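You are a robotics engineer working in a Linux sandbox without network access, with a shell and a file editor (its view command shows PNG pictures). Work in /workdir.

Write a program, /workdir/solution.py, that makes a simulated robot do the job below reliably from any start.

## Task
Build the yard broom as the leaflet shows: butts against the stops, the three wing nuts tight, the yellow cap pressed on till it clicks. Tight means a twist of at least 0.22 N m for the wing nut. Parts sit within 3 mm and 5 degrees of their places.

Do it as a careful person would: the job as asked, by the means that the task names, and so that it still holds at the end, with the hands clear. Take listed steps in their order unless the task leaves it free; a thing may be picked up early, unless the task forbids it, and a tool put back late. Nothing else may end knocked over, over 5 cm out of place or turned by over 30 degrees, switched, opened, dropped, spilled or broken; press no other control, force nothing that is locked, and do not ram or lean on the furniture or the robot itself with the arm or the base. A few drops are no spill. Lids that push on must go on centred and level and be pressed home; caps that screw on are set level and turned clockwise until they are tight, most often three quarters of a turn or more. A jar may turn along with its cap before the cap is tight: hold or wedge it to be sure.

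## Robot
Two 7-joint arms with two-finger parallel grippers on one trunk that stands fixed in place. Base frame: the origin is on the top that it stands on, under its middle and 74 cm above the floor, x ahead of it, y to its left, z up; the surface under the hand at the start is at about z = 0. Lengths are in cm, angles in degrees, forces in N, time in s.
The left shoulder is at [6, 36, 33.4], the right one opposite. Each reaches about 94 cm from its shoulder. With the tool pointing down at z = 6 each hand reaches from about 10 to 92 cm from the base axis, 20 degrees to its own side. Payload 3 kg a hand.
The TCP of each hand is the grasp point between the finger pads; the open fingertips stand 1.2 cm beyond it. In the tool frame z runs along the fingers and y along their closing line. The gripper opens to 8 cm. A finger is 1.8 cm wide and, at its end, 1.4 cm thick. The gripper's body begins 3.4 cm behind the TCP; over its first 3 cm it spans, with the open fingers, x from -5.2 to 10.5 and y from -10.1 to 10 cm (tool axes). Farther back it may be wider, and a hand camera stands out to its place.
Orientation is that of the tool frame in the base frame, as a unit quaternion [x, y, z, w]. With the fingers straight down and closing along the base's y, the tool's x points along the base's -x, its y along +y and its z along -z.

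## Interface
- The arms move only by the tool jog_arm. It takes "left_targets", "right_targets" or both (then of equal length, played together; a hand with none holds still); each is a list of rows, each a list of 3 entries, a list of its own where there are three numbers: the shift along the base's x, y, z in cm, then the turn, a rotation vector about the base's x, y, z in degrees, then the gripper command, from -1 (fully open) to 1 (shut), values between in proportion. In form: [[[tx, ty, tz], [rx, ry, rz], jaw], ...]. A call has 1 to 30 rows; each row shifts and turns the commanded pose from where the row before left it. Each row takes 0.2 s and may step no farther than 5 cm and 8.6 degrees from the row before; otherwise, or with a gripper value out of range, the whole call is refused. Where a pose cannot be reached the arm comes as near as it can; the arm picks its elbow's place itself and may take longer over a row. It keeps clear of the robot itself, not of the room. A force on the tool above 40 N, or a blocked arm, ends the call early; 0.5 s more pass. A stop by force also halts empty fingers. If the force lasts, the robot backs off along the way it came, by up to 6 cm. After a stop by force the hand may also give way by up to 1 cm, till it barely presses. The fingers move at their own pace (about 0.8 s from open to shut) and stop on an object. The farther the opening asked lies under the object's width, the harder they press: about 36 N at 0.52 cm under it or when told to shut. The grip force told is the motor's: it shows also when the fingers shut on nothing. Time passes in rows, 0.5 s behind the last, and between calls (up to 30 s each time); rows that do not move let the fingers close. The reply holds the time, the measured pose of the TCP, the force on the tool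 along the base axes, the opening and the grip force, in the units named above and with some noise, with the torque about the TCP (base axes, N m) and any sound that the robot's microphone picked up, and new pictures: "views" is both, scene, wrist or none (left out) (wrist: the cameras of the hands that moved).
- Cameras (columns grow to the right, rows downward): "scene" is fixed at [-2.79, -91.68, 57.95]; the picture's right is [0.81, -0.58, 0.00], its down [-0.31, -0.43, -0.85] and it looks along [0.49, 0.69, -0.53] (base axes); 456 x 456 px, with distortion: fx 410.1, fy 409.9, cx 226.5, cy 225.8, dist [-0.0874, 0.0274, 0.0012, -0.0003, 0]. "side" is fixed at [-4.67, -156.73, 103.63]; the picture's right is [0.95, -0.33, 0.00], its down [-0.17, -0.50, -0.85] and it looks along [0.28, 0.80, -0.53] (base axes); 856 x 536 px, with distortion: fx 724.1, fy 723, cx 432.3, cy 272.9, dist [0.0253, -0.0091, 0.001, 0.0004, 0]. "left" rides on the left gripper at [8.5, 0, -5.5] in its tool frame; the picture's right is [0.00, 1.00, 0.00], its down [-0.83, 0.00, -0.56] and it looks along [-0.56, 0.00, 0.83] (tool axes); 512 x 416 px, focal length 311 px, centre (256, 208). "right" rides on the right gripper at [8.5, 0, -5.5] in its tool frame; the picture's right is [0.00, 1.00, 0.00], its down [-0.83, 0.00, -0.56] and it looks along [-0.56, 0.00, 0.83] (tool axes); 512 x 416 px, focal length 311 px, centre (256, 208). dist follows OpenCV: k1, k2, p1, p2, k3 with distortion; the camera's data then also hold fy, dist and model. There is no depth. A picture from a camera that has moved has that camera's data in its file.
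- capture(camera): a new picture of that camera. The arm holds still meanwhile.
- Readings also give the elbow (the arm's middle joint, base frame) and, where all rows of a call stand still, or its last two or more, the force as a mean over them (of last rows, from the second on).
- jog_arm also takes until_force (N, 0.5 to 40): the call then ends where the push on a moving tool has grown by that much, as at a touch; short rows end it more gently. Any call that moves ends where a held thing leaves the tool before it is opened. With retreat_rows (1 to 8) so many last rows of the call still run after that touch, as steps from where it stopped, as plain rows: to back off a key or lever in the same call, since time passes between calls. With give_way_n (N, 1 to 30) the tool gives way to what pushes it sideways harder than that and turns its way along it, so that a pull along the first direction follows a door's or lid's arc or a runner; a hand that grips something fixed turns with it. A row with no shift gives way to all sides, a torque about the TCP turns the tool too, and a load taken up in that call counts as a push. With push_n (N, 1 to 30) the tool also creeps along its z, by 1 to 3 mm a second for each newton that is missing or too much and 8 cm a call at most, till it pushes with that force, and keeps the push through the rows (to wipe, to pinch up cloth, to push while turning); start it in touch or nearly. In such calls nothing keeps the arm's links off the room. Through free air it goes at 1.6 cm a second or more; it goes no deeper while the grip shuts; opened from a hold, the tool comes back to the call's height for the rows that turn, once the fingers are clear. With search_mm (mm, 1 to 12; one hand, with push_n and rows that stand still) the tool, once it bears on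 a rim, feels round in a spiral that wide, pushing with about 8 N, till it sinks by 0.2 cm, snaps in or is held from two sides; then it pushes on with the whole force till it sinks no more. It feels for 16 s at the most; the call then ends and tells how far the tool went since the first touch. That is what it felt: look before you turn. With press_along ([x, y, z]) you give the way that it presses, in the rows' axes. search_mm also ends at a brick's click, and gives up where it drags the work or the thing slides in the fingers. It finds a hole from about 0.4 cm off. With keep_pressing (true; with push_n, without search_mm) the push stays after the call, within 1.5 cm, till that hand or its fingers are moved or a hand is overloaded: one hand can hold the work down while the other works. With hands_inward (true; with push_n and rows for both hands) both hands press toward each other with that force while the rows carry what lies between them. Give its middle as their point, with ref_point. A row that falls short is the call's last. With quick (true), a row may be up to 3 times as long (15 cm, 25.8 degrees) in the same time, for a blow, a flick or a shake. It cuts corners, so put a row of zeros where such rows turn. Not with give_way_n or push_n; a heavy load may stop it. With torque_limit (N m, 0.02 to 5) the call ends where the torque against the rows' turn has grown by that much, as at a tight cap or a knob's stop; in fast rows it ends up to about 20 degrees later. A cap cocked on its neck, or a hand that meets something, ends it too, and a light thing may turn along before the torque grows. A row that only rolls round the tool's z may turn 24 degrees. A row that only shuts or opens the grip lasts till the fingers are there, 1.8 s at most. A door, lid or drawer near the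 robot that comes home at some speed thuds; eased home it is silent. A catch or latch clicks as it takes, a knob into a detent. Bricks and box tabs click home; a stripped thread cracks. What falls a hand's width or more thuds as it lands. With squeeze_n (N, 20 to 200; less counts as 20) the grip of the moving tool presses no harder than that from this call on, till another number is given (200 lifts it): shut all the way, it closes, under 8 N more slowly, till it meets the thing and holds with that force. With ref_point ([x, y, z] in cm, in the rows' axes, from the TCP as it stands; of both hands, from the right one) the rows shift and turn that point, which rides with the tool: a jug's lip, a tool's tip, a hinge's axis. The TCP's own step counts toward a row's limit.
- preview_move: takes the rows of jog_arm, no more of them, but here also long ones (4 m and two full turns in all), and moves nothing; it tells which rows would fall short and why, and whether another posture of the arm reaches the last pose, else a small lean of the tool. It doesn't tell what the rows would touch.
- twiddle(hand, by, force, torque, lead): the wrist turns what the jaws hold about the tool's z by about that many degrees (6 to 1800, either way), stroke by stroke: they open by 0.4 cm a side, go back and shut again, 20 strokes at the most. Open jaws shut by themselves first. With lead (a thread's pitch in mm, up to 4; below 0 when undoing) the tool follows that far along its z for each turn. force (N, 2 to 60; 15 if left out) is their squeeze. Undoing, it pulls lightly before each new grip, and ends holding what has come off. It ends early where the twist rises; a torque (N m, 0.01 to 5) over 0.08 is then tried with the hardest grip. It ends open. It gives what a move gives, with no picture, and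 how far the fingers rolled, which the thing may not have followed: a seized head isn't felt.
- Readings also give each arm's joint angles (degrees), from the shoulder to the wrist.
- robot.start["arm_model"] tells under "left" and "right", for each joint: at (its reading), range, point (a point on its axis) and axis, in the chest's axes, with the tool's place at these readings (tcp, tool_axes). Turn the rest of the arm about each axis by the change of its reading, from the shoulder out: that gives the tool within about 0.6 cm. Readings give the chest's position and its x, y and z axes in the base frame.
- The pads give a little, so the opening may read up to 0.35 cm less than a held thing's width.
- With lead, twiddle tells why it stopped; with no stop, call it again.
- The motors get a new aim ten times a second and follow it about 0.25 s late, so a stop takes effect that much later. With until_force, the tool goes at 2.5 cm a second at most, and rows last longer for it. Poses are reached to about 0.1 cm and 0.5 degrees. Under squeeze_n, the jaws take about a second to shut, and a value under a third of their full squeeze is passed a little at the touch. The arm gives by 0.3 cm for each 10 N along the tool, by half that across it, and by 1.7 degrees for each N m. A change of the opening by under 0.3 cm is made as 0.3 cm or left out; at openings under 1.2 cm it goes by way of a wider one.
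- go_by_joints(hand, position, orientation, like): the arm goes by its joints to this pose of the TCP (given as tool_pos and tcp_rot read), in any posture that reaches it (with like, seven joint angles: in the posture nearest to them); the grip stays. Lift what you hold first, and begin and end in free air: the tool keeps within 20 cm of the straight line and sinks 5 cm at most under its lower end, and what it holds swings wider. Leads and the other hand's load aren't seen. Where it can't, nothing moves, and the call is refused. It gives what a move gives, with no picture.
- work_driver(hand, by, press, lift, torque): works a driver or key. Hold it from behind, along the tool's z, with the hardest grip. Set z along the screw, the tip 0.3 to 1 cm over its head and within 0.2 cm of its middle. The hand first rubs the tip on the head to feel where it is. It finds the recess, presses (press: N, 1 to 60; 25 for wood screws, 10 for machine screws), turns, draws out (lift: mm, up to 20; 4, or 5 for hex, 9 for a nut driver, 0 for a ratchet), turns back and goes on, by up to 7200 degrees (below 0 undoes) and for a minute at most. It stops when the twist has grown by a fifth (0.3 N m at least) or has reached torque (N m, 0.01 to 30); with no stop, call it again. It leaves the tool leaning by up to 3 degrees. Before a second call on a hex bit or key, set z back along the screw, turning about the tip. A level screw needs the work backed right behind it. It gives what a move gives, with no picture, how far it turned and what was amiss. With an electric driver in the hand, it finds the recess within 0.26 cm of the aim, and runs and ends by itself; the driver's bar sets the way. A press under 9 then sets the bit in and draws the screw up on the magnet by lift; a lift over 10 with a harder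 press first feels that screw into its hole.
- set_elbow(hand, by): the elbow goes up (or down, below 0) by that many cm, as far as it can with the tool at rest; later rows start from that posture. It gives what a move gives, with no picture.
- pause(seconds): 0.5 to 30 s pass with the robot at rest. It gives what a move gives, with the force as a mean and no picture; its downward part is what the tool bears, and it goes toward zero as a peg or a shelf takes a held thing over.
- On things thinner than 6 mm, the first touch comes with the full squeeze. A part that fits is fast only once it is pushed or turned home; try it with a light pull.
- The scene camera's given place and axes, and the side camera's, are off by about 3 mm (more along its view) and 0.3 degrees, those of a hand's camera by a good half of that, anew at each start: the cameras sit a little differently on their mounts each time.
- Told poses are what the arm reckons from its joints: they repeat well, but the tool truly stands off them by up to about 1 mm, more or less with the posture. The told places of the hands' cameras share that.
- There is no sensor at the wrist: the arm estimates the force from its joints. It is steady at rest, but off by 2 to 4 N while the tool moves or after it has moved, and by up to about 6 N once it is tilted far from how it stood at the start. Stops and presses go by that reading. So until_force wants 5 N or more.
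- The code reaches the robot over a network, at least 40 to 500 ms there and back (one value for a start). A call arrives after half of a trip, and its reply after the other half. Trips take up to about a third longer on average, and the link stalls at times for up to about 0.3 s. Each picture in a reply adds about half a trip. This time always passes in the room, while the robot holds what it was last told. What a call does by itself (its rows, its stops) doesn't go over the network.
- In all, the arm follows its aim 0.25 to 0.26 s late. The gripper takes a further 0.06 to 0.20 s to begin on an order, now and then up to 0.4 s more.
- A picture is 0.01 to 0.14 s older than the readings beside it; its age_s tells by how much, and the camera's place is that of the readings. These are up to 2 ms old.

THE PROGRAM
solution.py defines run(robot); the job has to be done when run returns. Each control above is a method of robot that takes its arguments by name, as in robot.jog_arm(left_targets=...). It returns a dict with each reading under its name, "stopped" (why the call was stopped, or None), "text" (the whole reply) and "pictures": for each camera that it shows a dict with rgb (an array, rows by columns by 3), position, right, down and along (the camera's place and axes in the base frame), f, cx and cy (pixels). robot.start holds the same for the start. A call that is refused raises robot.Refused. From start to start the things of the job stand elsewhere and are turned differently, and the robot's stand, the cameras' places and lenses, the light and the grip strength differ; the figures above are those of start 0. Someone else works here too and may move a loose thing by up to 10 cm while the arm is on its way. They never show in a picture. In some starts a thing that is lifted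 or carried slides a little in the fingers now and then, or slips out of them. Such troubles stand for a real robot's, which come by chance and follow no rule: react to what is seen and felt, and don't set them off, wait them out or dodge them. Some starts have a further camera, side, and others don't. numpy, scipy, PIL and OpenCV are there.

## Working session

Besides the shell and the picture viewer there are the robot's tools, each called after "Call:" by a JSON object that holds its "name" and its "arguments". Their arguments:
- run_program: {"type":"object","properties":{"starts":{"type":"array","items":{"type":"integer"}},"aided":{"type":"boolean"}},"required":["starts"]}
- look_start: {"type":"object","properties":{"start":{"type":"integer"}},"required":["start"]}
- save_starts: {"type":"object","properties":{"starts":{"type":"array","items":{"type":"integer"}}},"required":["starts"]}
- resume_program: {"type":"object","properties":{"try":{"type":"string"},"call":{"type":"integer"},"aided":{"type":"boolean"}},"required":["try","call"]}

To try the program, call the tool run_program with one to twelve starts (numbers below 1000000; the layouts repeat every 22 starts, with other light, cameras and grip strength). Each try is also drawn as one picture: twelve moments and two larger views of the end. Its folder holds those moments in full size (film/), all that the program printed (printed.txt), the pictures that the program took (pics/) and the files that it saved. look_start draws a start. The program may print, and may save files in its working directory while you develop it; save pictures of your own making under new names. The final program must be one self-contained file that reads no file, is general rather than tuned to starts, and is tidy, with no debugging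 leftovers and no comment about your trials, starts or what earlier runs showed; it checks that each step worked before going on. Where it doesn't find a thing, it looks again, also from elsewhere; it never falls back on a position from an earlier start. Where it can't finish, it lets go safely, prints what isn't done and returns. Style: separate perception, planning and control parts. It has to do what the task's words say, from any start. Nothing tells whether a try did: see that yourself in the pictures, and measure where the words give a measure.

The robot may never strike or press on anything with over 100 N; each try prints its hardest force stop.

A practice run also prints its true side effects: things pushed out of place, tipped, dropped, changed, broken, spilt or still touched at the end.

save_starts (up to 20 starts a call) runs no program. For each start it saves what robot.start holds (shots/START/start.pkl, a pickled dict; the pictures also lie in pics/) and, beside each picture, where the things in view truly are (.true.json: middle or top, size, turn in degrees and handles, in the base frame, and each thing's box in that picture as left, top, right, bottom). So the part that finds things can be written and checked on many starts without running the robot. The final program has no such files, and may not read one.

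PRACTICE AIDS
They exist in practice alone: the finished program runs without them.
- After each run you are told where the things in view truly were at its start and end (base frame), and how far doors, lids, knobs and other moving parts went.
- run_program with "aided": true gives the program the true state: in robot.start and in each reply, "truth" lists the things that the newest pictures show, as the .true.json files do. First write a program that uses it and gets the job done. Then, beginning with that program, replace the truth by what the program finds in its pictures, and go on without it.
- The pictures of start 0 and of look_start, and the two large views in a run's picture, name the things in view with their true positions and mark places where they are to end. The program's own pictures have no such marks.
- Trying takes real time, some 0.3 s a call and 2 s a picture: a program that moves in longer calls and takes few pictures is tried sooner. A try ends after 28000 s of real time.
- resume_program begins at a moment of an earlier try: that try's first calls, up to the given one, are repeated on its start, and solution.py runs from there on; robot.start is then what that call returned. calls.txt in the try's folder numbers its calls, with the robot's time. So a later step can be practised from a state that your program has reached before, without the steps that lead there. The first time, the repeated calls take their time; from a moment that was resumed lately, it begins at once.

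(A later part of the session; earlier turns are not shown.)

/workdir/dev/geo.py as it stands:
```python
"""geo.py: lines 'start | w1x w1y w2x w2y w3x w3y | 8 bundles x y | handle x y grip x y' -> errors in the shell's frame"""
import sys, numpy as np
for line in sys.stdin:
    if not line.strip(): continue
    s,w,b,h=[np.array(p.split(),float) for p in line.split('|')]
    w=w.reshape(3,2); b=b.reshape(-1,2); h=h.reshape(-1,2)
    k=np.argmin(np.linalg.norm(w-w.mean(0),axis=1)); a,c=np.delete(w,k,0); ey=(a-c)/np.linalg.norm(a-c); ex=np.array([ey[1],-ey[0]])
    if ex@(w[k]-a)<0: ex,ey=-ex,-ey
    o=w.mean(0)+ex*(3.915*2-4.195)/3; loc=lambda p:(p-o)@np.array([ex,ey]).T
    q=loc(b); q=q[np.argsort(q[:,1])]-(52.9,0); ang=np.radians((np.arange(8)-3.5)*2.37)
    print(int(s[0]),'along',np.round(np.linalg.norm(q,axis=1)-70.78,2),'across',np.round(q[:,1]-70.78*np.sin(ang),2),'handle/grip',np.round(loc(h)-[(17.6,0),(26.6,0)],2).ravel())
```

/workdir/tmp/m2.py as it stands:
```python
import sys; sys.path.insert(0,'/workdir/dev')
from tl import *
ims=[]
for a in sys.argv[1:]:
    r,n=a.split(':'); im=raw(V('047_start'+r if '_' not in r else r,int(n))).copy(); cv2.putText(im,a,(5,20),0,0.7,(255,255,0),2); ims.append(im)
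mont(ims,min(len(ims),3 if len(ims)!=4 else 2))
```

```bash
cd /workdir && python3 dev/geo.py <<'EOF'
121|20.6 -11.1 33.3 -15.1 40.5 -3.8|16.5 1.4 24.5 5.1 19.1 2.7 32.9 7.8 21.8 3.9 35.7 8.5 30.1 7.0 27.2 6.1|38.0 -27.8 41.2 -36.2
142|45.8 -19.1 33.0 -23.1 45.2 -5.8|23.7 -12.7 34.1 1.3 28.6 -5.3 26.9 -7.8 30.4 -3.0 32.2 -0.8 22.2 -15.2 25.3 -10.3|56.9 -26.9 64.3 -32.1
140|40.6 19.5 52.2 12.8 31.1 10.1|54.8 -3.7 50.7 -1.1 47.9 -1.6 33.3 -2.9 36.2 -2.9 42.2 -2.4 39.2 -2.7 45.0 -2.1|38.9 33.0 37.7 41.9
105|42.3 21.5 52.8 13.4 31.6 13.5|52.6 0.2 32.1 0.2 49.7 -0.1 34.9 -0.1 37.9 -0.4 43.9 -0.5 41.0 -0.5 46.8 -0.4|42.3 35.0 42.3 44.1
107|39.7 19.2 51.0 12.1 29.9 10.2|51.7 -1.1 46.0 -2.2 31.4 -2.9 34.4 -2.9 37.3 -2.9 40.2 -2.8 43.1 -2.5 48.9 -1.7|38.6 32.7 37.9 41.7
109|41.6 19.2 53.1 12.6 32.1 9.8|48.9 -1.8 54.6 -0.5 51.8 -1.2 34.4 -3.2 37.3 -3.2 40.1 -3.1 43.2 -2.7 46.1 -2.3|39.8 32.7 38.6 41.6
110|25.1 6.7 36.2 -0.7 46.3 8.1|30.5 20.8 27.6 20.4 24.8 19.9 39.3 21.4 36.3 21.4 33.4 21.2 42.2 21.5 45.1 21.3|37.2 -14.1 37.8 -23.1
116|37.0 -4.5 23.7 -4.0 41.0 8.2|18.4 8.8 20.6 10.7 22.9 12.5 27.8 15.9 30.4 17.3 25.3 14.1 33.0 18.7 16.3 6.9|44.9 -15.5 50.1 -22.8
119|37.2 19.3 47.7 11.1 26.5 11.2|47.3 -2.1 44.5 -2.4 27.0 -2.0 29.8 -2.3 32.7 -2.6 35.7 -2.7 38.7 -2.7 41.6 -2.6|37.3 32.8 37.3 41.8
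124|41.0 18.5 51.7 10.6 30.5 10.2|51.5 -2.6 45.7 -3.3 31.1 -3.0 34.0 -3.3 39.9 -3.5 36.9 -3.5 42.8 -3.5 48.6 -3.0|40.8 32.0 40.6 41.0
125|41.8 2.7 33.9 13.4 21.4 8.5|29.3 -8.2 20.9 -5.4 18.2 -4.3 23.6 -6.4 26.5 -7.4 32.2 -8.9 35.0 -9.5 37.9 -10.0|37.7 26.4 40.2 35.0
126|40.3 29.4 50.9 21.2 29.6 21.4|47.4 7.7 50.3 8.0 29.9 8.2 32.8 7.8 38.7 7.4 35.6 7.6 41.6 7.4 44.5 7.5|40.3 42.9 40.4 51.9
EOF
grep -n "TROUBLE\|^found\|^NEXT\|^TIES\|^SEATS\|^== check" runs/051_start140/log.txt | cut -c1-170 | tail -75
```

```text
121 along [-0.08 -0.11 -0.16 -0.08 -0.07 -0.09 -0.05  0.  ] across [0.09 0.07 0.1  0.12 0.08 0.18 0.17 0.13] handle/grip [0.15 0.   0.14 0.11]
142 along [ 0.19  0.04 -0.13 -0.13 -0.08 -0.11 -0.08 -0.08] across [-0.16 -0.16 -0.19 -0.15 -0.06 -0.07 -0.15 -0.24] handle/grip [0.19 0.06 0.24 0.08]
140 along [ 3.57  0.02 -0.08 -0.08 -0.14 -0.11 -0.05 -0.06] across [-0.92 -0.08 -0.16 -0.15 -0.26 -0.17 -0.09 -0.11] handle/grip [ 0.21 -0.01  0.19  0.05]
105 along [-0.01 -0.07 -0.   -0.02 -0.02  0.01 -0.03  0.03] across [-0.23 -0.24 -0.26 -0.28 -0.31 -0.13 -0.05 -0.15] handle/grip [0.06 0.02 0.16 0.07]
107 along [-0.04 -0.04 -0.05 -0.13 -0.09 -0.13 -0.15 -0.04] across [ 0.1   0.03  0.05  0.04  0.03  0.   -0.03  0.05] handle/grip [ 0.12 -0.1   0.15 -0.21]
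109 along [-0.04 -0.08 -0.12 -0.12 -0.11 -0.   -0.04 -0.07] across [-0.11 -0.15 -0.12 -0.2  -0.2   0.   -0.13 -0.16] handle/grip [ 0.18 -0.04  0.16 -0.03]
110 along [-0.06 -0.09 -0.12 -0.03 -0.02 -0.09  0.07  0.04] across [0.17 0.09 0.09 0.09 0.07 0.14 0.12 0.1 ] handle/grip [0.04 0.09 0.06 0.1 ]
116 along [-0.04 -0.06 -0.02 -0.01 -0.1   0.05 -0.07 -0.06] across [-0.14 -0.23 -0.26 -0.26 -0.31 -0.15 -0.14 -0.11] handle/grip [0.11 0.11 0.08 0.16]
119 along [-0.   -0.04 -0.08 -0.09 -0.08 -0.05 -0.09 -0.04] across [-0.03 -0.14 -0.16 -0.18 -0.11 -0.03 -0.05 -0.15] handle/grip [ 0.12 -0.08  0.12 -0.03]
124 along [-0.04 -0.06 -0.05 -0.02 -0.08 -0.01 -0.02 -0.01] across [0.08 0.08 0.07 0.04 0.02 0.09 0.07 0.06] handle/grip [ 0.09 -0.09  0.09 -0.06]
125 along [ 0.08  0.02 -0.03 -0.04 -0.05 -0.09 -0.07 -0.03] across [-0.09 -0.07 -0.13 -0.07 -0.09  0.05  0.   -0.  ] handle/grip [ 0.15 -0.15  0.11 -0.21]
126 along [-0.03 -0.06 -0.07 -0.07 -0.04 -0.08 -0.02 -0.03] across [ 0.03  0.02  0.   -0.03 -0.05  0.12  0.01  0.01] handle/grip [0.09 0.14 0.09 0.13]
220:NEXT handle left aside [37.04 16.13  1.5  -1.87 -0.    0.  ] [ 32.09  64.58   1.58 -16.87  -0.     0.  ] (16.77,69.22,1.28 y-16.9 t0.0,0.0)
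237:NEXT cap left aside [  40.71   10.55    1.55 -128.41   -0.      0.  ] [  60.57   14.72    1.63 -128.41   -0.      0.  ] (61.38,15.74,1.48 y-128.4 t0.0,0.0)
254:NEXT wing nut left aside [ 54.28   9.07   1.52 -93.63  20.     0.  ] [ 28.3   23.65   2.18 -48.63 -48.     0.  ] (28.22,23.75,0.30 y-138.6 t-0.0,22.0)
274:NEXT wing nut right aside [38.93 23.    1.52 -1.56 20.    0.  ] [ 22.24  16.39   2.18  58.44 -48.     0.  ] (22.18,16.29,0.30 y-31.6 t-0.0,22.0)
296:NEXT shell left IN [ 29.28  49.57   2.1  -27.2  -18.     0.  ] [ 40.65  18.48   2.1  -82.   -18.    -0.  ] (41.00,16.00,0.00 y98.0 t0.0,0.0)
315:== checkpoint p2 at call 166
317:NEXT bundle left IN [ 34.62 -13.45   1.78 -91.92   1.    -0.02] [ 33.34  -0.87   2.11 -90.26  -0.     0.  ] (33.42,15.13,1.51 y-90.3 t0.0,0.0)
338:SEATS [0.47]
339:== checkpoint p3 at call 184
341:NEXT bundle left IN [ 39.76 -10.46   1.78 -89.96   1.    -0.  ] [ 36.22  -0.81   2.1  -87.95  -0.     0.  ] (35.64,15.18,1.50 y-88.0 t0.0,0.0)
362:SEATS [0.48, 0.37]
363:== checkpoint p4 at call 202
365:NEXT bundle left IN [ 50.89 -10.82   1.79 -89.71   1.    -0.  ] [ 39.12  -0.67   2.1  -85.58  -0.     0.  ] (37.88,15.29,1.50 y-85.6 t0.0,0.0)
386:SEATS [0.52, 0.16, 0.4]
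387:== checkpoint p5 at call 220
389:NEXT bundle left IN [ 46.06  -9.69   1.78 -90.14   1.     0.  ] [ 41.67  -0.45   2.1  -83.9   -0.     0.  ] (39.97,15.46,1.50 y-83.9 t0.0,0.0)
410:SEATS [0.52, 0.15, 0.4, 0.4]
411:== checkpoint p6 at call 238
413:NEXT bundle left IN [ 58.73 -11.66   1.78 -99.07   1.     0.  ] [ 44.53  -0.1    2.1  -81.55  -0.     0.  ] (42.17,15.72,1.50 y-81.6 t0.0,0.0)
424:TROUBLE the bundle slipped out of the fingers
454:found bundle (62.00,5.43,0.90 y-97.4 t1.0,-0.0)
455:NEXT bundle left IN [ 59.93 -10.42   1.78 -97.44   1.    -0.03] [ 44.53  -0.1    2.1  -81.55  -0.     0.  ] (42.17,15.72,1.50 y-81.6 t0.0,0.0)
478:SEATS [0.31, 0.52, 0.15, 0.41, 0.4]
479:== checkpoint p7 at call 278
481:NEXT bundle left IN [ 27.47 -12.82   1.78 -92.27   1.    -0.01] [ 47.33   0.39   2.1  -79.16  -0.     0.  ] (44.32,16.11,1.50 y-79.2 t0.0,0.0)
503:SEATS [0.31, 0.52, 0.43, 0.16, 0.41, 0.4]
504:== checkpoint p8 at call 297
506:NEXT bundle left IN [ 19.42  -7.58   1.78 -90.28   1.     0.  ] [ 50.15   1.01   2.1  -76.77  -0.     0.  ] (46.49,16.59,1.50 y-76.8 t0.0,0.0)
527:SEATS [0.31, 0.52, 0.43, 0.14, 0.41, 0.41, 0.4]
528:== checkpoint p9 at call 315
530:NEXT bundle right aside [13.6   6.91  1.63 81.36 -1.    0.01] [23.24 -1.84  2.08 81.36 -0.    0.  ] (24.37,5.57,1.48 y-98.6 t0.0,0.0)
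549:NEXT bundle left IN [ 21.98 -10.12   1.78 -98.46   1.     0.  ] [ 52.92   1.72   2.1  -74.42  -0.     0.  ] (48.62,17.13,1.50 y-74.4 t0.0,0.0)
573:SEATS [0.32, 0.52, 0.44, 0.15, 0.41, 0.42, 0.41, 0.23]
574:== checkpoint p10 at call 355
579:SEATS [0.32, 0.52, 0.43, 0.16, 0.41, 0.41, 0.4, 0.25]
597:SEATS [-0.01, 0.03, -0.01, 0.02, -0.01, 0.02, -0.01, 0.01]
598:== checkpoint p11 at call 375
600:NEXT clamp bar left IN [ 57.29  38.34   2.77 -89.34  -0.     0.  ] [  44.97   11.87    3.2  -172.97   -0.      0.  ] (41.49,11.44,2.70 y-83.0 t0.0,0.0)
639:== checkpoint p12 at call 408
641:NEXT handle left IN [ 27.09  66.03   1.5  -17.08  -0.     0.  ] [39.59 26.96  1.95 97.24 -0.    0.  ] (40.96,16.24,1.65 y97.2 t0.0,0.0)
674:== checkpoint p13 at call 433
676:NEXT cover left IN [61.29 64.93  1.96 22.69 -0.    0.  ] [  44.46   11.64    4.75 -172.78   -0.      0.  ] (41.09,15.16,2.80 y97.2 t0.0,0.0)
711:== checkpoint p14 at call 461
713:NEXT washer left IN [  51.63   36.34    2.8  -179.35   -0.      0.  ] [ 31.08   9.94   4.4  -82.78  -0.     0.  ] (31.08,9.94,3.50 y97.2 t0.0,0.0)
737:== checkpoint p15 at call 479
739:NEXT washer left IN [51.57 41.34  2.8   0.65 -0.    0.  ] [  52.18   12.77    4.4  -111.99   -0.      0.  ] (52.18,12.77,3.50 y-112.0 t0.0,0.0)
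780:== checkpoint p16 at call 511
782:NEXT washer left IN [51.51 46.34  2.8   0.65 -0.    0.  ] [  40.65   19.29    4.4  -112.55   -0.      0.  ] (40.65,19.29,3.50 y-112.5 t0.0,0.0)
823:== checkpoint p17 at call 543
825:NEXT wing nut right IN [ 28.39  23.59   1.35 222.44  -0.     0.  ] [ 31.02   9.81   4.85 217.95  -0.     0.  ] (31.02,9.81,3.50 y-142.1 t0.0,0.0)
846:TROUBLE the wing nut has slid in the fingers
877:NEXT wing nut right IN [ 28.34  23.84   1.35 221.69  -0.     0.  ] [ 30.95   9.88   4.85 217.97  -0.     0.  ] (30.95,9.88,3.50 y-142.0 t0.0,0.0)
941:== checkpoint p19 at call 631
943:NEXT wing nut right IN [ 22.3   16.43   1.35 -32.45  -0.     0.  ] [51.97 12.82  4.85 97.95 -0.    0.  ] (51.97,12.82,3.50 y98.0 t0.0,0.0)
1023:== checkpoint p21 at call 702
1025:NEXT wing nut right aside [ 45.81  29.94   1.52 127.09  20.     0.  ] [ 22.18   2.42   2.18  67.09 -48.    -0.  ] (22.13,2.31,0.30 y-22.9 t-0.0,22.0)
1047:NEXT wing nut left IN [ 22.23   2.51   1.35 -19.38  -0.     0.  ] [  40.27   18.98    4.85 -114.25   -0.      0.  ] (40.27,18.98,3.50 y-114.3 t0.0,0.0)
1112:TROUBLE the wing nut has slid in the fingers
1143:NEXT wing nut left IN [ 22.28   2.42   1.35 -19.65  -0.     0.  ] [  41.11   19.3     4.85 -116.32   -0.      0.  ] (41.11,19.30,3.50 y-116.3 t0.0,0.0)
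1204:== checkpoint p23 at call 844
1230:TIES [0.24, 0.86, 0.97, 0.09, 1.18, 0.96, 0.61, 1.44] 869
1253:TIES [0.19, 0.57, 0.56, 0.05, 0.65, 0.64, 0.27, 0.83] 892
1390:TIES [-0.05, 0.65, 0.29, 0.09, 0.37, 0.65, 0.1, 0.52] 1026
1474:TIES [-0.12, 0.52, 0.07, -0.02, 0.26, 0.57, -0.06, 0.43] 1111
1494:TIES [-0.14, 0.28, -0.17, -0.03, -0.15, 0.31, -0.16, 0.01] 1130
1569:TIES [-0.17, 0.25, -0.01, -0.02, 0.03, 0.33, -0.19, 0.01] 1203
1683:TIES [-0.15, 0.01, -0.18, -0.15, -0.13, 0.15, -0.18, -0.06] 1315
1700:TIES [-0.17, -0.14, -0.17, -0.17, -0.16, -0.07, -0.16, -0.15] 1330
1835:TIES [-0.16, -0.12, -0.16, -0.16, -0.12, -0.05, -0.18, -0.13] 1461
1836:== checkpoint p24 at call 1461
2032:== checkpoint p25 at call 1647
2053:NEXT grip left IN [44.37 68.69  1.57 -0.44 -0.    0.  ] [37.51 42.84  1.75 97.5  -0.    0.  ] (38.29,36.90,1.65 y97.5 t0.0,0.0)
2106:== checkpoint p26 at call 1711
2108:NEXT cap left IN [  60.62   14.71    1.55 -128.83   -0.      0.  ] [36.74 49.25  1.8  97.02 -0.    0.  ] (36.90,47.96,1.65 y97.0 t0.0,0.0)
2173:== checkpoint p28 at call 1768
```

View /workdir/runs/051_start140/film.png

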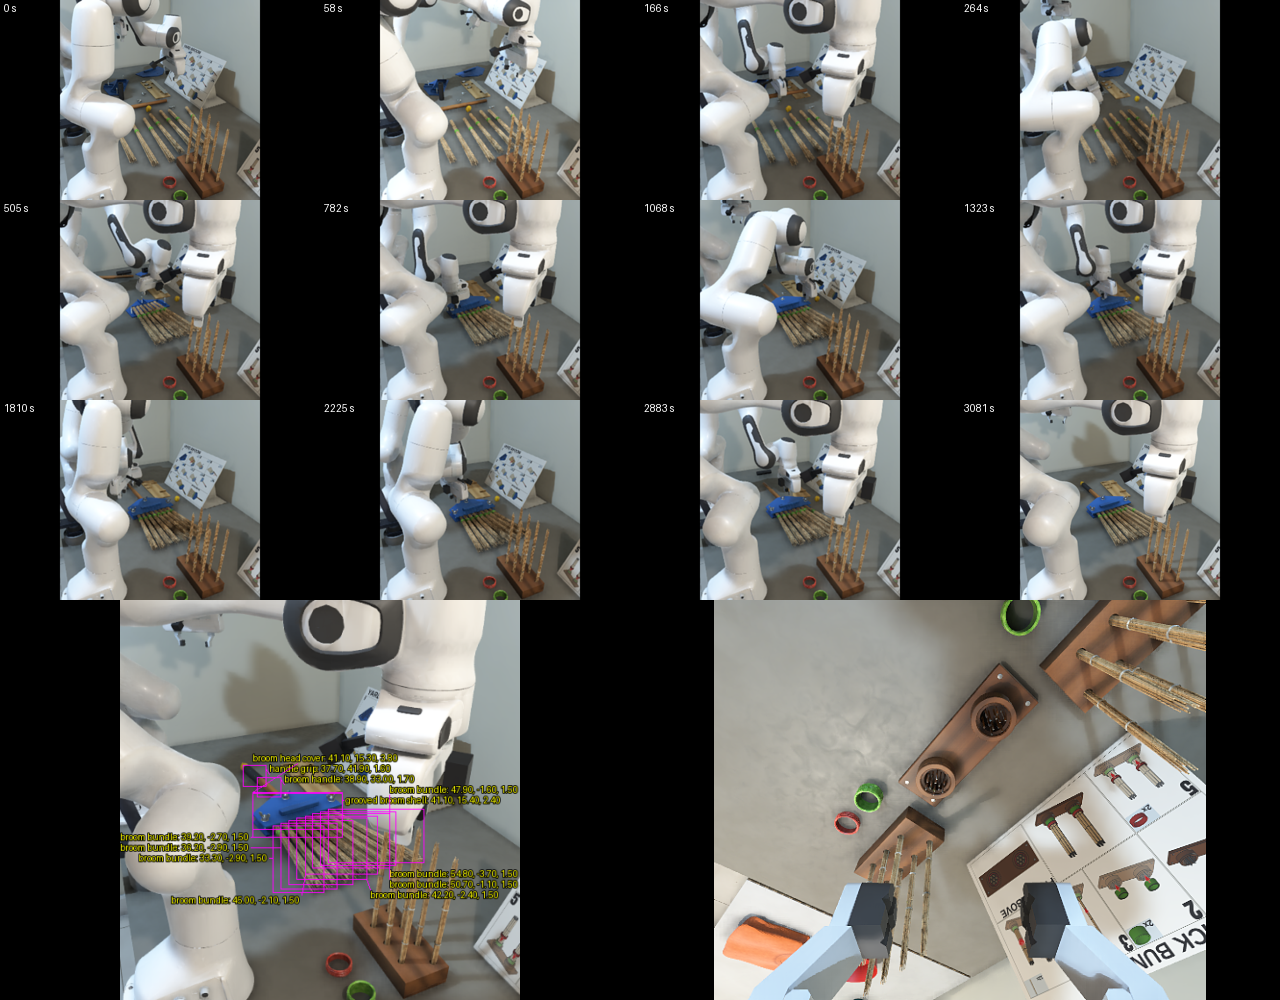

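```bash
cd /workdir && grep -n "def tie_gap" -B3 -A32 src/p30*.py; sed -n 1023,1260p runs/051_start140/log.txt | grep -v "^  #.*preview" | grep "^refit cover\|^TIES\|^depth\|^nut starts\|TROUBLE\|^NEXT\|^stud\|^width" | cut -c1-150; python3 tmp/m2.py 051_start140:869 051_start140:892 051_start140:1026 051_start140:1111 051_start140:1203 051_start140:1461
```

```text
378-    return gap if fit.share > 0.3 and abs(aside) < 0.4 and -0.3 < gap < 4.0 else None
379-
380-
381:def tie_gap(pose, view):
382-    """How far a bundle lies from this pose against the stop, by its tie; None if that does not show."""
383-    xs = np.arange(TIE[0] - 2.0, TIE[1] + 3.0, 0.02)
384-    pixels = view.project(pose([[(x, y, 1.05) for y in (-0.3, 0, 0.3)] for x in xs]))
385-    green = view.sample(np.float32(view.mask("green")), pixels).mean(1)
386-    return green @ xs / green.sum() - np.mean(TIE) if view.shows(pixels).all() and green.mean() > 0.15 else None
387-
388-
389-def fit_spigot(handle, views):
390-    """The best fit of the handle, which can have swung about its stud, to views of its end."""
391-    guess, = search_pose(spigot_shape, [handle], views, level_shifts(1.5, 0.05) @ handle.R.T * (1, 1, 0), 2.0)
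392-    end = fit_pose(spigot_shape, guess, views, (0.3, 0.3, 0.15, 0, 0, 0), (9, 6, 4, 3, 2, 1.5))
393-    tip, along = end.pose(HANDLE_LENGTH * EX), unit(end.pose(HANDLE_LENGTH * EX) - handle.p)
394-    return end._replace(pose=Pose(tip, swing(handle.R[:, 0], along) @ handle.R) @ Pose(-HANDLE_LENGTH * EX))
395-
396-
397-def handle_swing(head, view):
398-    """The angle by which the handle has swung about its stud in a head at this pose."""
399-    pivot = head @ Pose(STUDS[2] + (SHELL_FLOOR + HANDLE_FLAT) * EZ)
400-    poses = [pivot @ Pose.flat(0, 0, 0, yaw) @ Pose(-HANDLE_HOLE * EX) for yaw in np.arange(-4, 4.1, 0.25)]
401-    guess, = search_pose(shaft_shape, poses, [view], np.zeros((1, 3)))
402-    fit = fit_pose(shaft_shape, guess, [view], (0, 0.02, 0.3, 0, 0, 2), (6, 5, 5), Pose(pivot.p, guess.R))
403-    if fit.share < 0.4:
404-        raise Trouble("the handle does not show in the head")
405-    return wrap(fit.pose.yaw - head.yaw)
406-
407-
408-def fit_cap(handle, view):
409-    """The best fit of a cap that has been started on the handle."""
410-    seat = handle @ Pose((HANDLE_LENGTH - 1.0) * EX)
411-    guess, = search_pose(cap_shape, [seat], [view], level_shifts(1.8, 0.1), 2.0)
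412-    return fit_pose(cap_shape, guess, [view], (0.3, 0.3, 0.1, 0, 0, 1))
413-
NEXT wing nut right aside [ 45.81  29.94   1.52 127.09  20.     0.  ] [ 22.18   2.42   2.18  67.09 -48.    -0.  ] (22.13,2.31,0.30 y-22.9 t-0.0,22.0)
width 3.36 expected 3.4
NEXT wing nut left IN [ 22.23   2.51   1.35 -19.38  -0.     0.  ] [  40.27   18.98    4.85 -114.25   -0.      0.  ] (40.27,18.98,3.50 y-114.3 t0.0,0.0
width 1.34 expected 1.4
refit cover (40.69,14.80,2.80 y95.7 t0.0,0.0) -> (41.09,14.56,2.76 y95.6 t0.1,0.1) 0.9 1.0
stud [-0.11 -0.06  0.33] 1.0 1.0
depth -0.4596754158219696
refit cover (41.09,14.56,2.80 y95.6 t0.0,0.0) -> (41.03,14.82,2.76 y95.8 t0.2,0.1) 0.92 1.0
stud [-0.05 -0.07  0.33] 1.0 1.0
depth -0.4648334228654871
refit cover (41.03,14.82,2.80 y95.8 t0.0,0.0) -> (41.20,14.95,2.76 y94.4 t0.2,0.1) 0.9 0.96
stud [-0.13 -0.03  0.33] 1.0 1.0
depth -0.24261952201608228
refit cover (41.20,14.95,2.80 y94.4 t0.0,0.0) -> (41.38,15.12,2.74 y93.7 t0.2,0.1) 0.95 0.96
stud [-0.19 -0.03  0.34] 1.0 1.0
TROUBLE the wing nut has slid in the fingers
NEXT wing nut left IN [ 22.28   2.42   1.35 -19.65  -0.     0.  ] [  41.11   19.3     4.85 -116.32   -0.      0.  ] (41.11,19.30,3.50 y-116.3 t0.0,0.0
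width 1.34 expected 1.4
refit cover (41.38,15.12,2.80 y93.7 t0.0,0.0) -> (41.38,15.12,2.74 y93.7 t0.2,0.1) 0.95 1.0
stud [-0.18 -0.01  0.3 ] 1.0 1.0
depth -0.7158433044305079
nut starts at 4.084156695569492
refit cover (41.38,15.12,2.80 y93.7 t0.0,0.0) -> (41.31,15.30,2.75 y92.2 t0.4,-0.1) 0.97 1.0
width 1.97 expected 2.0
refit cover (41.20,14.40,2.80 y94.0 t0.0,0.0) -> (41.32,14.18,2.82 y94.3 t0.3,0.0) 1.0 1.0
TIES [0.24, 0.86, 0.97, 0.09, 1.18, 0.96, 0.61, 1.44] 869
refit cover (41.32,14.18,2.80 y94.3 t0.0,0.0) -> (41.17,14.34,2.75 y94.1 t0.5,-0.1) 0.97 1.0
width 1.97 expected 2.0
refit cover (41.14,13.36,2.80 y94.1 t0.0,0.0) -> (41.30,13.21,2.82 y94.3 t0.4,-0.1) 1.0 1.0
TIES [0.19, 0.57, 0.56, 0.05, 0.65, 0.64, 0.27, 0.83] 892
refit cover (41.30,13.21,2.80 y94.3 t0.0,0.0) -> (41.28,13.34,2.77 y94.3 t-0.1,-0.1) 0.99 1.0
```

View /workdir/tmp/m.png

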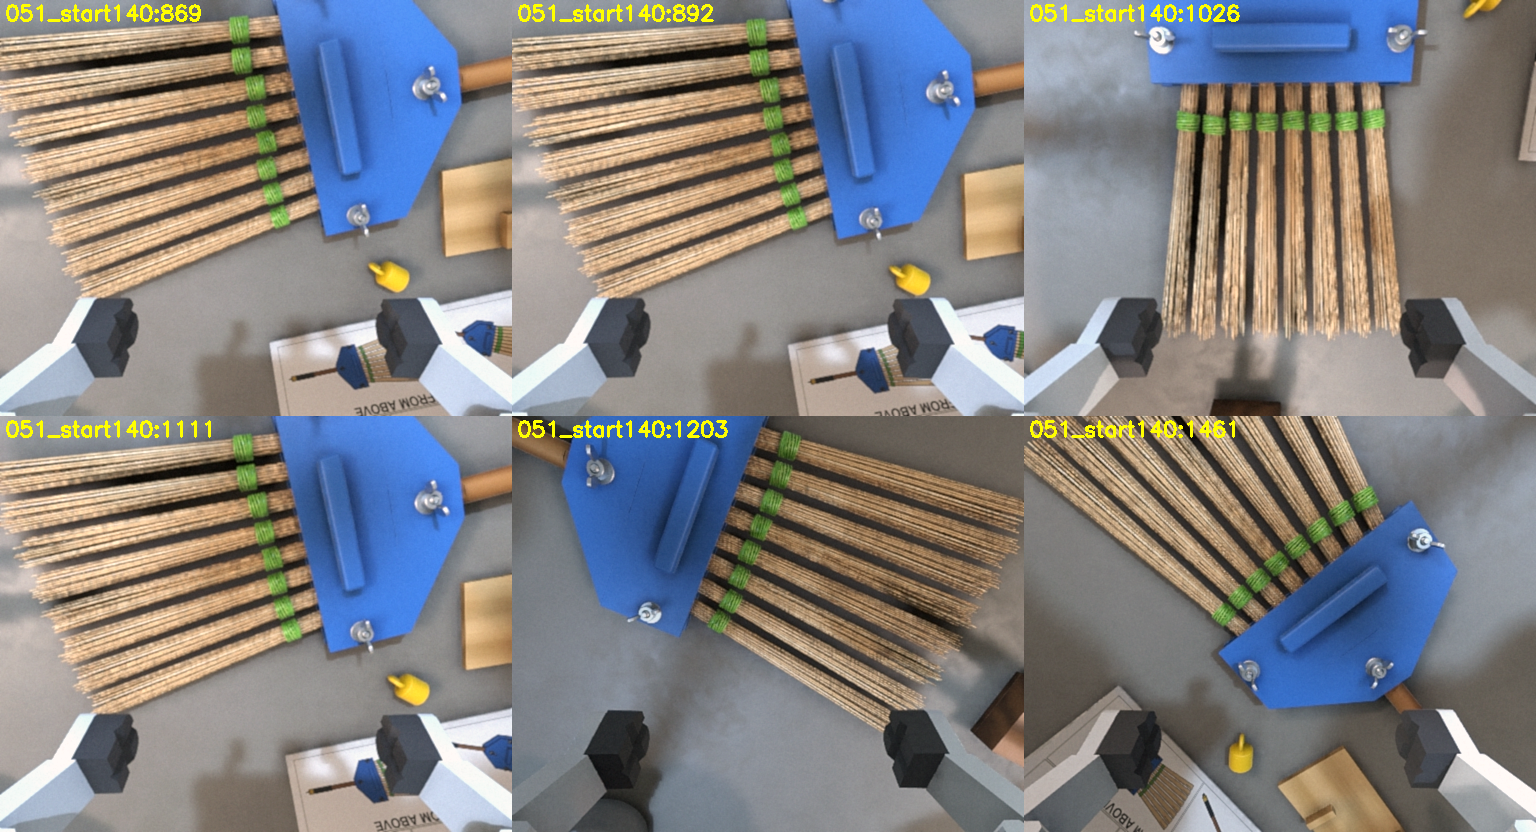

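```bash
cd /workdir && python3 dev/ties.py 051_start140 9999 2>&1 | tail -32; sed -n '1836,$p' runs/051_start140/log.txt | grep -v "preview" | grep -n "^refit cover\|^tight\|^ASKEW\|^NEXT\|^width" | cut -c1-130 | tail -50
```

```text
1820 tight after 2 120.54556333021742 [ 0.16 -0.21  0.06] 1.42 (4
   1833 v1461 eye z34 head 41.92,8.61,95.0 -0.11 -0.04 -0.16 -0.18 -0.16 -0.16 -0.12 -0.13
   1843 v1469 eye z17 head 41.86,8.51,95.1   .   -0.08 -0.22 -0.21 -0.27 -0.21 -0.20   .  
   1856 v1481 eye z34 head 41.08,15.91,97.5 -0.06 -0.01 -0.14 -0.15 -0.17 -0.12 -0.11   .  
1857 ASKEW 1.175265104539136
   1864 v1489 eye z17 head 40.92,16.03,97.3   .   -0.13 -0.23 -0.21 -0.24 -0.19 -0.18   .  
   1888 v1512 eye z34 head 41.05,15.91,97.2   .     .   -0.13 -0.16 -0.16 -0.16 -0.13   .  
1889 ASKEW 0.20854035716655522
   1894 v1518 eye z17 head 40.94,15.95,96.9   .   -0.13 -0.19 -0.20 -0.23 -0.20 -0.21   .  
   1920 v1543 eye z34 head 41.07,15.84,96.9   .     .   -0.16 -0.19 -0.15 -0.11 -0.14   .  
1921 ASKEW -0.29453503381370183
   1936 v1560 eye z16 head 40.93,15.88,96.8   .     .     .     .     .     .     .     .  
1952 tight after 2 31.03752744688137 [ 0.33 -0.1   0.02] 1.39 (40
   1957 v1580 eye z16 head 41.03,15.60,96.3   .     .     .     .     .     .     .     .  
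1963 tight after 0 32.99001348732628 [ 0.25 -0.11  0.28] 1.42 (41
   1968 v1590 eye z16 head 40.93,15.60,95.4   .     .     .     .     .     .     .     .  
1978 tight after 1 -60.15765656480373 [ 0.12 -0.21  0.44] 1.44 (4
   1983 v1604 eye z16 head 40.97,15.46,95.6   .     .     .     .     .     .     .     .  
1989 tight after 0 33.13394044338261 [ 0.21 -0.14  0.04] 1.39 (40
   1994 v1614 eye z16 head 41.06,15.22,95.6   .     .     .     .     .     .     .     .  
2000 tight after 0 33.63603835347516 [0.17 0.06 0.45] 1.44 (41.06
   2005 v1624 eye z16 head 40.88,15.30,95.2   .     .     .     .     .     .     .     .  
2012 tight after 0 32.3115099071002 [ 0.24 -0.06  0.49] 1.44 (40.
   2017 v1635 eye z16 head 40.80,15.12,95.1   .     .     .     .     .     .     .     .  
2023 tight after 0 30.978140993378048 [ 0.16 -0.13  0.23] 1.42 (4
   2041 v1657 eye z17 head 41.00,14.95,95.3   .   -0.17 -0.20 -0.20 -0.24 -0.19   .     .  
2052 NEXT grip left IN [44.37 68.69  1.57 -0.44 -0.    0.  ] [37.
   2068 v1681 eye z17 head 40.90,16.01,97.0   .   -0.19 -0.23 -0.23 -0.24 -0.22 -0.11   .  
2107 NEXT cap left IN [  60.62   14.71    1.55 -128.83   -0.     
   2126 v1730 eye z17 head 40.85,16.04,96.9   .   -0.18 -0.29 -0.20 -0.25 -0.20 -0.08   .  
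   2178 v1774 eye z34 head 41.20,15.26,97.1   .     .   -0.13 -0.19 -0.18 -0.14 -0.02   .  
2179 ASKEW -0.037018983087847346
9:refit cover (41.92,8.61,2.80 y95.0 t0.0,0.0) -> (41.86,8.51,2.62 y95.1 t0.0,-0.1) 0.96 1.0
13:width 1.97 expected 2.0
22:refit cover (41.06,15.90,2.80 y97.5 t0.0,0.0) -> (41.08,15.91,2.77 y97.5 t-0.2,-0.1) 0.98 0.99
23:ASKEW 1.175265104539136
30:refit cover (41.08,15.91,2.80 y97.5 t0.0,0.0) -> (40.92,16.03,2.67 y97.3 t0.2,-0.2) 0.97 1.0
34:width 1.97 expected 2.0
41:width 1.9 expected 2.0
54:refit cover (40.92,16.03,2.80 y97.3 t0.0,0.0) -> (41.05,15.91,2.79 y97.2 t-0.3,-0.2) 0.99 1.0
55:ASKEW 0.20854035716655522
60:refit cover (41.05,15.91,2.80 y97.2 t0.0,0.0) -> (40.94,15.95,2.68 y96.9 t0.1,-0.1) 0.96 1.0
64:width 1.97 expected 2.0
72:width 1.9 expected 2.0
86:refit cover (40.94,15.95,2.80 y96.9 t0.0,0.0) -> (41.07,15.84,2.76 y96.9 t-0.2,-0.1) 0.99 1.0
87:ASKEW -0.29453503381370183
102:refit cover (41.07,15.84,2.80 y96.9 t0.0,0.0) -> (40.93,15.88,2.67 y96.8 t0.0,-0.2) 1.0 1.0
118:tight after 2 31.03752744688137 [ 0.33 -0.1   0.02] 1.39 (40.93,15.88,0.00 y96.8 t0.0,0.0)
123:refit cover (40.93,15.88,2.80 y96.8 t0.0,0.0) -> (41.03,15.60,2.79 y96.3 t-0.0,-0.0) 1.0 1.0
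129:tight after 0 32.99001348732628 [ 0.25 -0.11  0.28] 1.42 (41.03,15.60,0.00 y96.3 t0.0,0.0)
134:refit cover (41.03,15.60,2.80 y96.3 t0.0,0.0) -> (40.93,15.60,2.66 y95.4 t0.2,-0.2) 0.99 1.0
144:tight after 1 -60.15765656480373 [ 0.12 -0.21  0.44] 1.44 (40.93,15.60,0.00 y95.4 t0.0,0.0)
149:refit cover (40.93,15.60,2.80 y95.4 t0.0,0.0) -> (40.97,15.46,2.67 y95.6 t0.0,-0.2) 1.0 1.0
155:tight after 0 33.13394044338261 [ 0.21 -0.14  0.04] 1.39 (40.97,15.46,0.00 y95.6 t0.0,0.0)
160:refit cover (40.97,15.46,2.80 y95.6 t0.0,0.0) -> (41.06,15.22,2.79 y95.6 t-0.0,0.0) 1.0 1.0
166:tight after 0 33.63603835347516 [0.17 0.06 0.45] 1.44 (41.06,15.22,0.00 y95.6 t0.0,0.0)
171:refit cover (41.06,15.22,2.80 y95.6 t0.0,0.0) -> (40.88,15.30,2.66 y95.2 t0.2,-0.1) 0.96 1.0
178:tight after 0 32.3115099071002 [ 0.24 -0.06  0.49] 1.44 (40.88,15.30,0.00 y95.2 t0.0,0.0)
183:refit cover (40.88,15.30,2.80 y95.2 t0.0,0.0) -> (40.80,15.12,2.66 y95.1 t0.0,-0.2) 1.0 1.0
189:tight after 0 30.978140993378048 [ 0.16 -0.13  0.23] 1.42 (40.80,15.12,0.00 y95.1 t0.0,0.0)
207:refit cover (40.80,15.12,2.80 y95.1 t0.0,0.0) -> (41.00,14.95,2.65 y95.3 t0.1,-0.1) 0.96 1.0
211:width 1.97 expected 2.0
218:NEXT grip left IN [44.37 68.69  1.57 -0.44 -0.    0.  ] [37.51 42.84  1.75 97.5  -0.    0.  ] (38.29,36.90,1.65 y97.5 t0.0,0.0
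226:width 2.88 expected 2.94
234:refit cover (41.05,15.98,2.80 y97.5 t0.0,0.0) -> (40.90,16.01,2.62 y97.0 t0.2,-0.1) 0.96 1.0
238:width 1.97 expected 2.0
273:NEXT cap left IN [  60.62   14.71    1.55 -128.83   -0.      0.  ] [36.74 49.25  1.8  97.02 -0.    0.  ] (36.90,47.96,1.65 y97
283:width 2.69 expected 2.8
292:refit cover (40.82,16.10,2.80 y97.0 t0.0,0.0) -> (40.85,16.04,2.65 y96.9 t0.2,-0.1) 0.97 1.0
296:width 1.97 expected 2.0
344:refit cover (41.08,15.27,2.80 y96.9 t0.0,0.0) -> (41.20,15.26,2.80 y97.1 t0.0,0.1) 0.98 0.99
345:ASKEW -0.037018983087847346
```

```bash
cd /workdir && python3 tmp/m2.py 051_start140:1469 051_start140:1481 051_start140:1543 051_start140:1657 051_start140:1730 051_start140:1774; sed -n '1796,1856p' runs/051_start140/log.txt | cut -c1-200
```

```text
  #1424 2486.4 R1 [31.54  3.93  5.07] [-167.6    0.3   -0.2] F[ 0.1 -0.5 -0.4] Mz-0.06 w1.32 e-4   
  #1425 2496.1 R26 [31.54  3.9   5.08] [12.9  0.   0.1] F[ 1.5 -0.3 -1.6] Mz0.1 w1.32 e5 {'torque_limit': 0.45}  
  #1426 2499.6 R9 [31.55  3.89  5.12] [-167.3   -0.    -0.2] F[ 0.7 -1.1 -1.5] Mz0.02 w4.63 e-4   
  #1427 2500.4 R1 [31.55  3.89  5.13] [-167.3   -0.    -0.2] F[ 0.7 -1.1 -1.5] Mz0.02 w4.63 e-4   
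  #1428 2501.7 R1 [31.56  3.9   5.13] [-167.3    0.1    0.1] F[ 1.1 -0.9 -0.6] Mz0.08 w1.32 e-4   
  #1429 2506.8 R26 [31.59  3.95  5.1 ] [99.7  0.1 -0.5] F[ 2.4 -1.3  0.5] Mz-0.03 w1.39 e1 {'torque_limit': 0.45} stopped in row 15 (right hand): the torque grew by the amount asked; the commanded pos
tight after 3 66.91495142028919 [ 0.14 -0.06 -0.03] 1.39 (41.57,8.96,0.00 y96.6 t0.0,0.0)
  #1430 2508.0 R1 [31.48  3.99  5.09] [99.7  0.  -0.4] F[ 1.1 -1.3 -0.2] Mz0.05 w4.58 e1   
  #1431 2509.4 R4 [31.49  3.98 12.11] [99.7  0.1 -0.5] F[ 0.  -1.1 -2. ] Mz-0.02 w4.58 e0   
  #1433 2511.4 R7 [48.4  10.93 10.81] [132.4  -0.    0.4] F[ 0.  -1.2  0.1] Mz-0.02 w4.58 e-0   
  #1434 2512.2 R1 [48.37 10.94 10.82] [132.2   0.    0.3] F[ 0.  -1.2  0. ] Mz-0.03 w4.58 e-0 {'views': 'wrist'}  
refit cover (41.57,8.96,2.80 y96.6 t0.0,0.0) -> (41.71,8.70,2.67 y95.3 t0.0,-0.5) 0.98 1.0
stud [0.05 0.04 0.27] 0.83 0.74
  #1436 2514.6 R8 [52.74  5.87  9.2 ] [176.8  -0.3  -0.1] F[ 0.  -0.3 -0.6] Mz-0.06 w4.58 e-2   
  #1437 2515.4 R1 [52.76  5.92  5.15] [176.7   0.3   0.2] F[ 0.3 -1.3 -0.4] Mz-0.04 w4.58 e-2   
  #1438 2516.8 R1 [52.72  5.9   5.1 ] [176.8   0.3   0.2] F[-0.4 -1.4 -0.2] Mz-0.04 w1.34 e-2   
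  #1439 2524.9 R26 [52.71  5.87  5.04] [-2.6 -0.   0.3] F[ 0.3 -1.7 -1.4] Mz0.14 w1.34 e8 {'torque_limit': 0.45}  
  #1440 2527.6 R9 [52.77  5.85  5.14] [177.4   0.3   0.2] F[ 0.1 -0.1 -0.5] Mz0.09 w4.63 e-2   
  #1441 2528.5 R1 [52.76  5.82  5.03] [177.1   0.1  -0.3] F[ 0.5 -1.9 -0.7] Mz0.03 w4.63 e-2   
  #1442 2529.8 R1 [52.66  5.89  5.  ] [177.   -0.1  -0.2] F[-0.3 -0.4 -1.1] Mz0.02 w1.34 e-2   
  #1443 2538.3 R26 [52.72  5.82  4.98] [-2.9  0.1  0. ] F[ 1.  -1.3 -2.4] Mz-0.02 w1.34 e8 {'torque_limit': 0.45}  
  #1444 2541.1 R9 [52.8   5.89  5.18] [177.4  -0.3   0.1] F[-0.2 -1.2 -1.5] Mz0.15 w4.63 e-2   
  #1445 2542.6 R1 [52.7   5.84  4.97] [176.9   0.3  -0.1] F[ 1.1 -2.9 -0.2] Mz-0.1 w4.63 e-2   
  #1446 2543.8 R1 [52.71  5.84  4.97] [176.9   0.3  -0.1] F[ 1.  -2.9 -0.1] Mz-0.08 w1.34 e-2   
  #1447 2550.7 R26 [52.68  5.82  4.95] [56.3  0.4 -0.1] F[-0.7 -1.2 -0.3] Mz0.06 w1.42 e5 {'torque_limit': 0.45} stopped in row 18 (right hand): the torque grew by the amount asked; the commanded pose
tight after 2 120.54556333021742 [ 0.16 -0.21  0.06] 1.42 (41.71,8.70,0.00 y95.3 t0.0,0.0)
  #1448 2551.8 R1 [52.68  5.82  4.94] [56.3  0.4 -0.1] F[-0.6 -1.2 -0.6] Mz0.1 w4.63 e5   
  #1449 2553.2 R4 [52.64  5.74 11.89] [56.3  0.4 -0.1] F[-0.2 -1.2 -1.9] Mz-0.09 w4.63 e5   
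  #1450 2553.9 L1 [37.75 39.93  2.  ] [-83.7  12.5  -0. ] F[0.1 0.2 0.4] Mz-0.03 w3.1 e-6   
  #1451 2554.9 L1 [37.75 39.93  1.99] [-83.7  12.5  -0. ] F[0.  0.3 0.3] Mz-0.03 w4.3 e-6   
  #1452 2556.3 L4 [37.66 40.74  8.87] [-83.7  12.4  -0.1] F[-0.8 -0.9 -1.7] Mz-0.13 w4.3 e-1   
  #1453 2557.0 R1 [52.68  5.79 11.93] [56.3  0.4 -0.1] F[ 0.2 -1.3 -1.7] Mz0.05 w4.63 e5   
  #1454 2558.0 R1 [52.68  5.79 11.93] [56.3  0.4 -0.1] F[ 0.2 -1.3 -1.8] Mz0.06 w5.83 e5   
  #1455 2559.3 R4 [52.63  5.73 18.95] [56.3  0.4 -0.1] F[ 0.3 -1.9 -2.1] Mz0.06 w5.83 e4   
  #1457 2563.8 L19 [26.45 60.69 42.07] [50.2  0.2  0.2] F[-1.2  0.7 -1.5] Mz-0.2 w4.3 e-9   
  #1459 2565.8 R5 [46.31  1.86 26.05] [ 56.3 -19.6  -0.2] F[ 0.7 -1.3 -1.2] Mz-0.03 w7.99 e3   
  #1460 2567.3 go_by_joints R0 [46.35  1.86 26.06] [ 56.3 -19.7  -0.3] F[ 0.8 -1.9 -2.2] Mz-0.11 w7.99 e-0 {'hand': 'right', 'position': [46.31, 1.86, 26.05], 'orientation': [-0.465, 0.869, -0.082, -0
  #1461 2568.1 R1 [46.33  1.88 26.06] [ 56.3 -19.8  -0.2] F[ 0.7 -1.9 -2.3] Mz-0.11 w7.99 e-0 {'views': 'wrist'}  
refit cover (41.71,8.70,2.80 y95.3 t0.0,0.0) -> (41.92,8.61,2.70 y95.0 t0.3,-0.2) 0.98 0.99
TIES [-0.16, -0.12, -0.16, -0.16, -0.12, -0.05, -0.18, -0.13] 1461
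== checkpoint p24 at call 1461
cpu 116 wall 105
  #1463 2572.2 R17 [ 26.58 -60.54  42.11] [-49.9   0.1   0. ] F[ 1.   0.4 -1.7] Mz0.11 w7.99 e-17   
  #1464 2574.4 go_by_joints R0 [ 26.59 -60.57  42.11] [-49.7   0.2  -0.2] F[ 0.1 -0.7  0.1] Mz0.0 w7.99 e3 {'hand': 'right', 'position': [26.58, -60.54, 42.11], 'orientation': [0.422, 0.907, 0.0, 0.00
  #1466 2580.4 L26 [39.97 12.39 15.8 ] [-144.4   -0.1   -0.4] F[0.  0.7 0.4] Mz-0.05 w3.79 e-2   
  #1467 2582.4 go_by_joints L0 [39.95 12.4  15.85] [-144.1   -0.1   -0.2] F[0.5 1.2 0.3] Mz0.02 w3.79 e-0 {'hand': 'left', 'position': [39.97, 12.39, 15.8], 'orientation': [0.952, 0.306, 0.0, -0.004],
  #1468 2583.9 L5 [42.15  4.82 11.65] [-175.3    0.2   -0.2] F[0.3 0.7 1.1] Mz-0.04 w3.79 e1   
  #1469 2584.7 L1 [42.15  4.85 11.67] [-175.2    0.1   -0.2] F[0.3 0.8 1.1] Mz-0.04 w3.79 e1 {'views': 'wrist'}  
refit cover (41.92,8.61,2.80 y95.0 t0.0,0.0) -> (41.86,8.51,2.62 y95.1 t0.0,-0.1) 0.96 1.0
  #1470 2585.9 L2 [42.15  4.76  7.59] [-174.8   -0.3    0.1] F[ 1.   0.7 -0.7] Mz-0.02 w3.79 e1   
  #1471 2588.2 L9 [42.1   4.77  4.65] [-174.7   -0.3    0.1] F[-0.6  0.4  0.8] Mz-0.06 w3.79 e1 {'until_force': 8.0}  
  #1472 2589.2 L1 [42.1   4.77  4.65] [-174.7   -0.3    0. ] F[-0.9  0.6  1.2] Mz0.08 w1.97 e1   
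width 1.97 expected 2.0
  #1473 2592.8 L8 [41.48 12.17  4.64] [-172.3   -0.2   -0.1] F[-1.7 -3.1  1.2] Mz0.13 w1.97 e1 {'until_force': 20}  
  #1474 2593.6 L1 [41.48 12.18  4.64] [-172.2   -0.2   -0.1] F[-2.  -2.6  0. ] Mz0.0 w1.97 e1   
  #1475 2594.5 L1 [41.51 12.27  4.63] [-172.2   -0.2   -0.1] F[-1.2 -1.1 -0.1] Mz0.03 w3.17 e1   
  #1476 2595.9 L4 [41.45 12.27 11.64] [-172.3   -0.2   -0.1] F[-0.1  0.9 -0.4] Mz-0.08 w3.17 e0   
  #1477 2596.7 R1 [ 26.57 -60.54  42.12] [-49.7   0.3  -0.1] F[ 0.5 -1.3 -0.2] Mz-0.02 w7.99 e3   
  #1478 2597.4 R1 [ 26.58 -60.54  42.12] [-49.7   0.3  -0.1] F[ 0.5 -1.2 -0.2] Mz-0.03 w7.99 e3   
  #1480 2599.8 L6 [34.4  22.13 25.88] [-151.7  -20.1    0.3] F[ 0.7  1.9 -1.1] Mz-0.36 w7.99 e-5   
  #1481 2600.6 L1 [34.41 22.13 25.87] [-151.7  -20.1    0.3] F[ 0.6  1.8 -1. ] Mz-0.36 w7.99 e-5 {'views': 'wrist'}  
```

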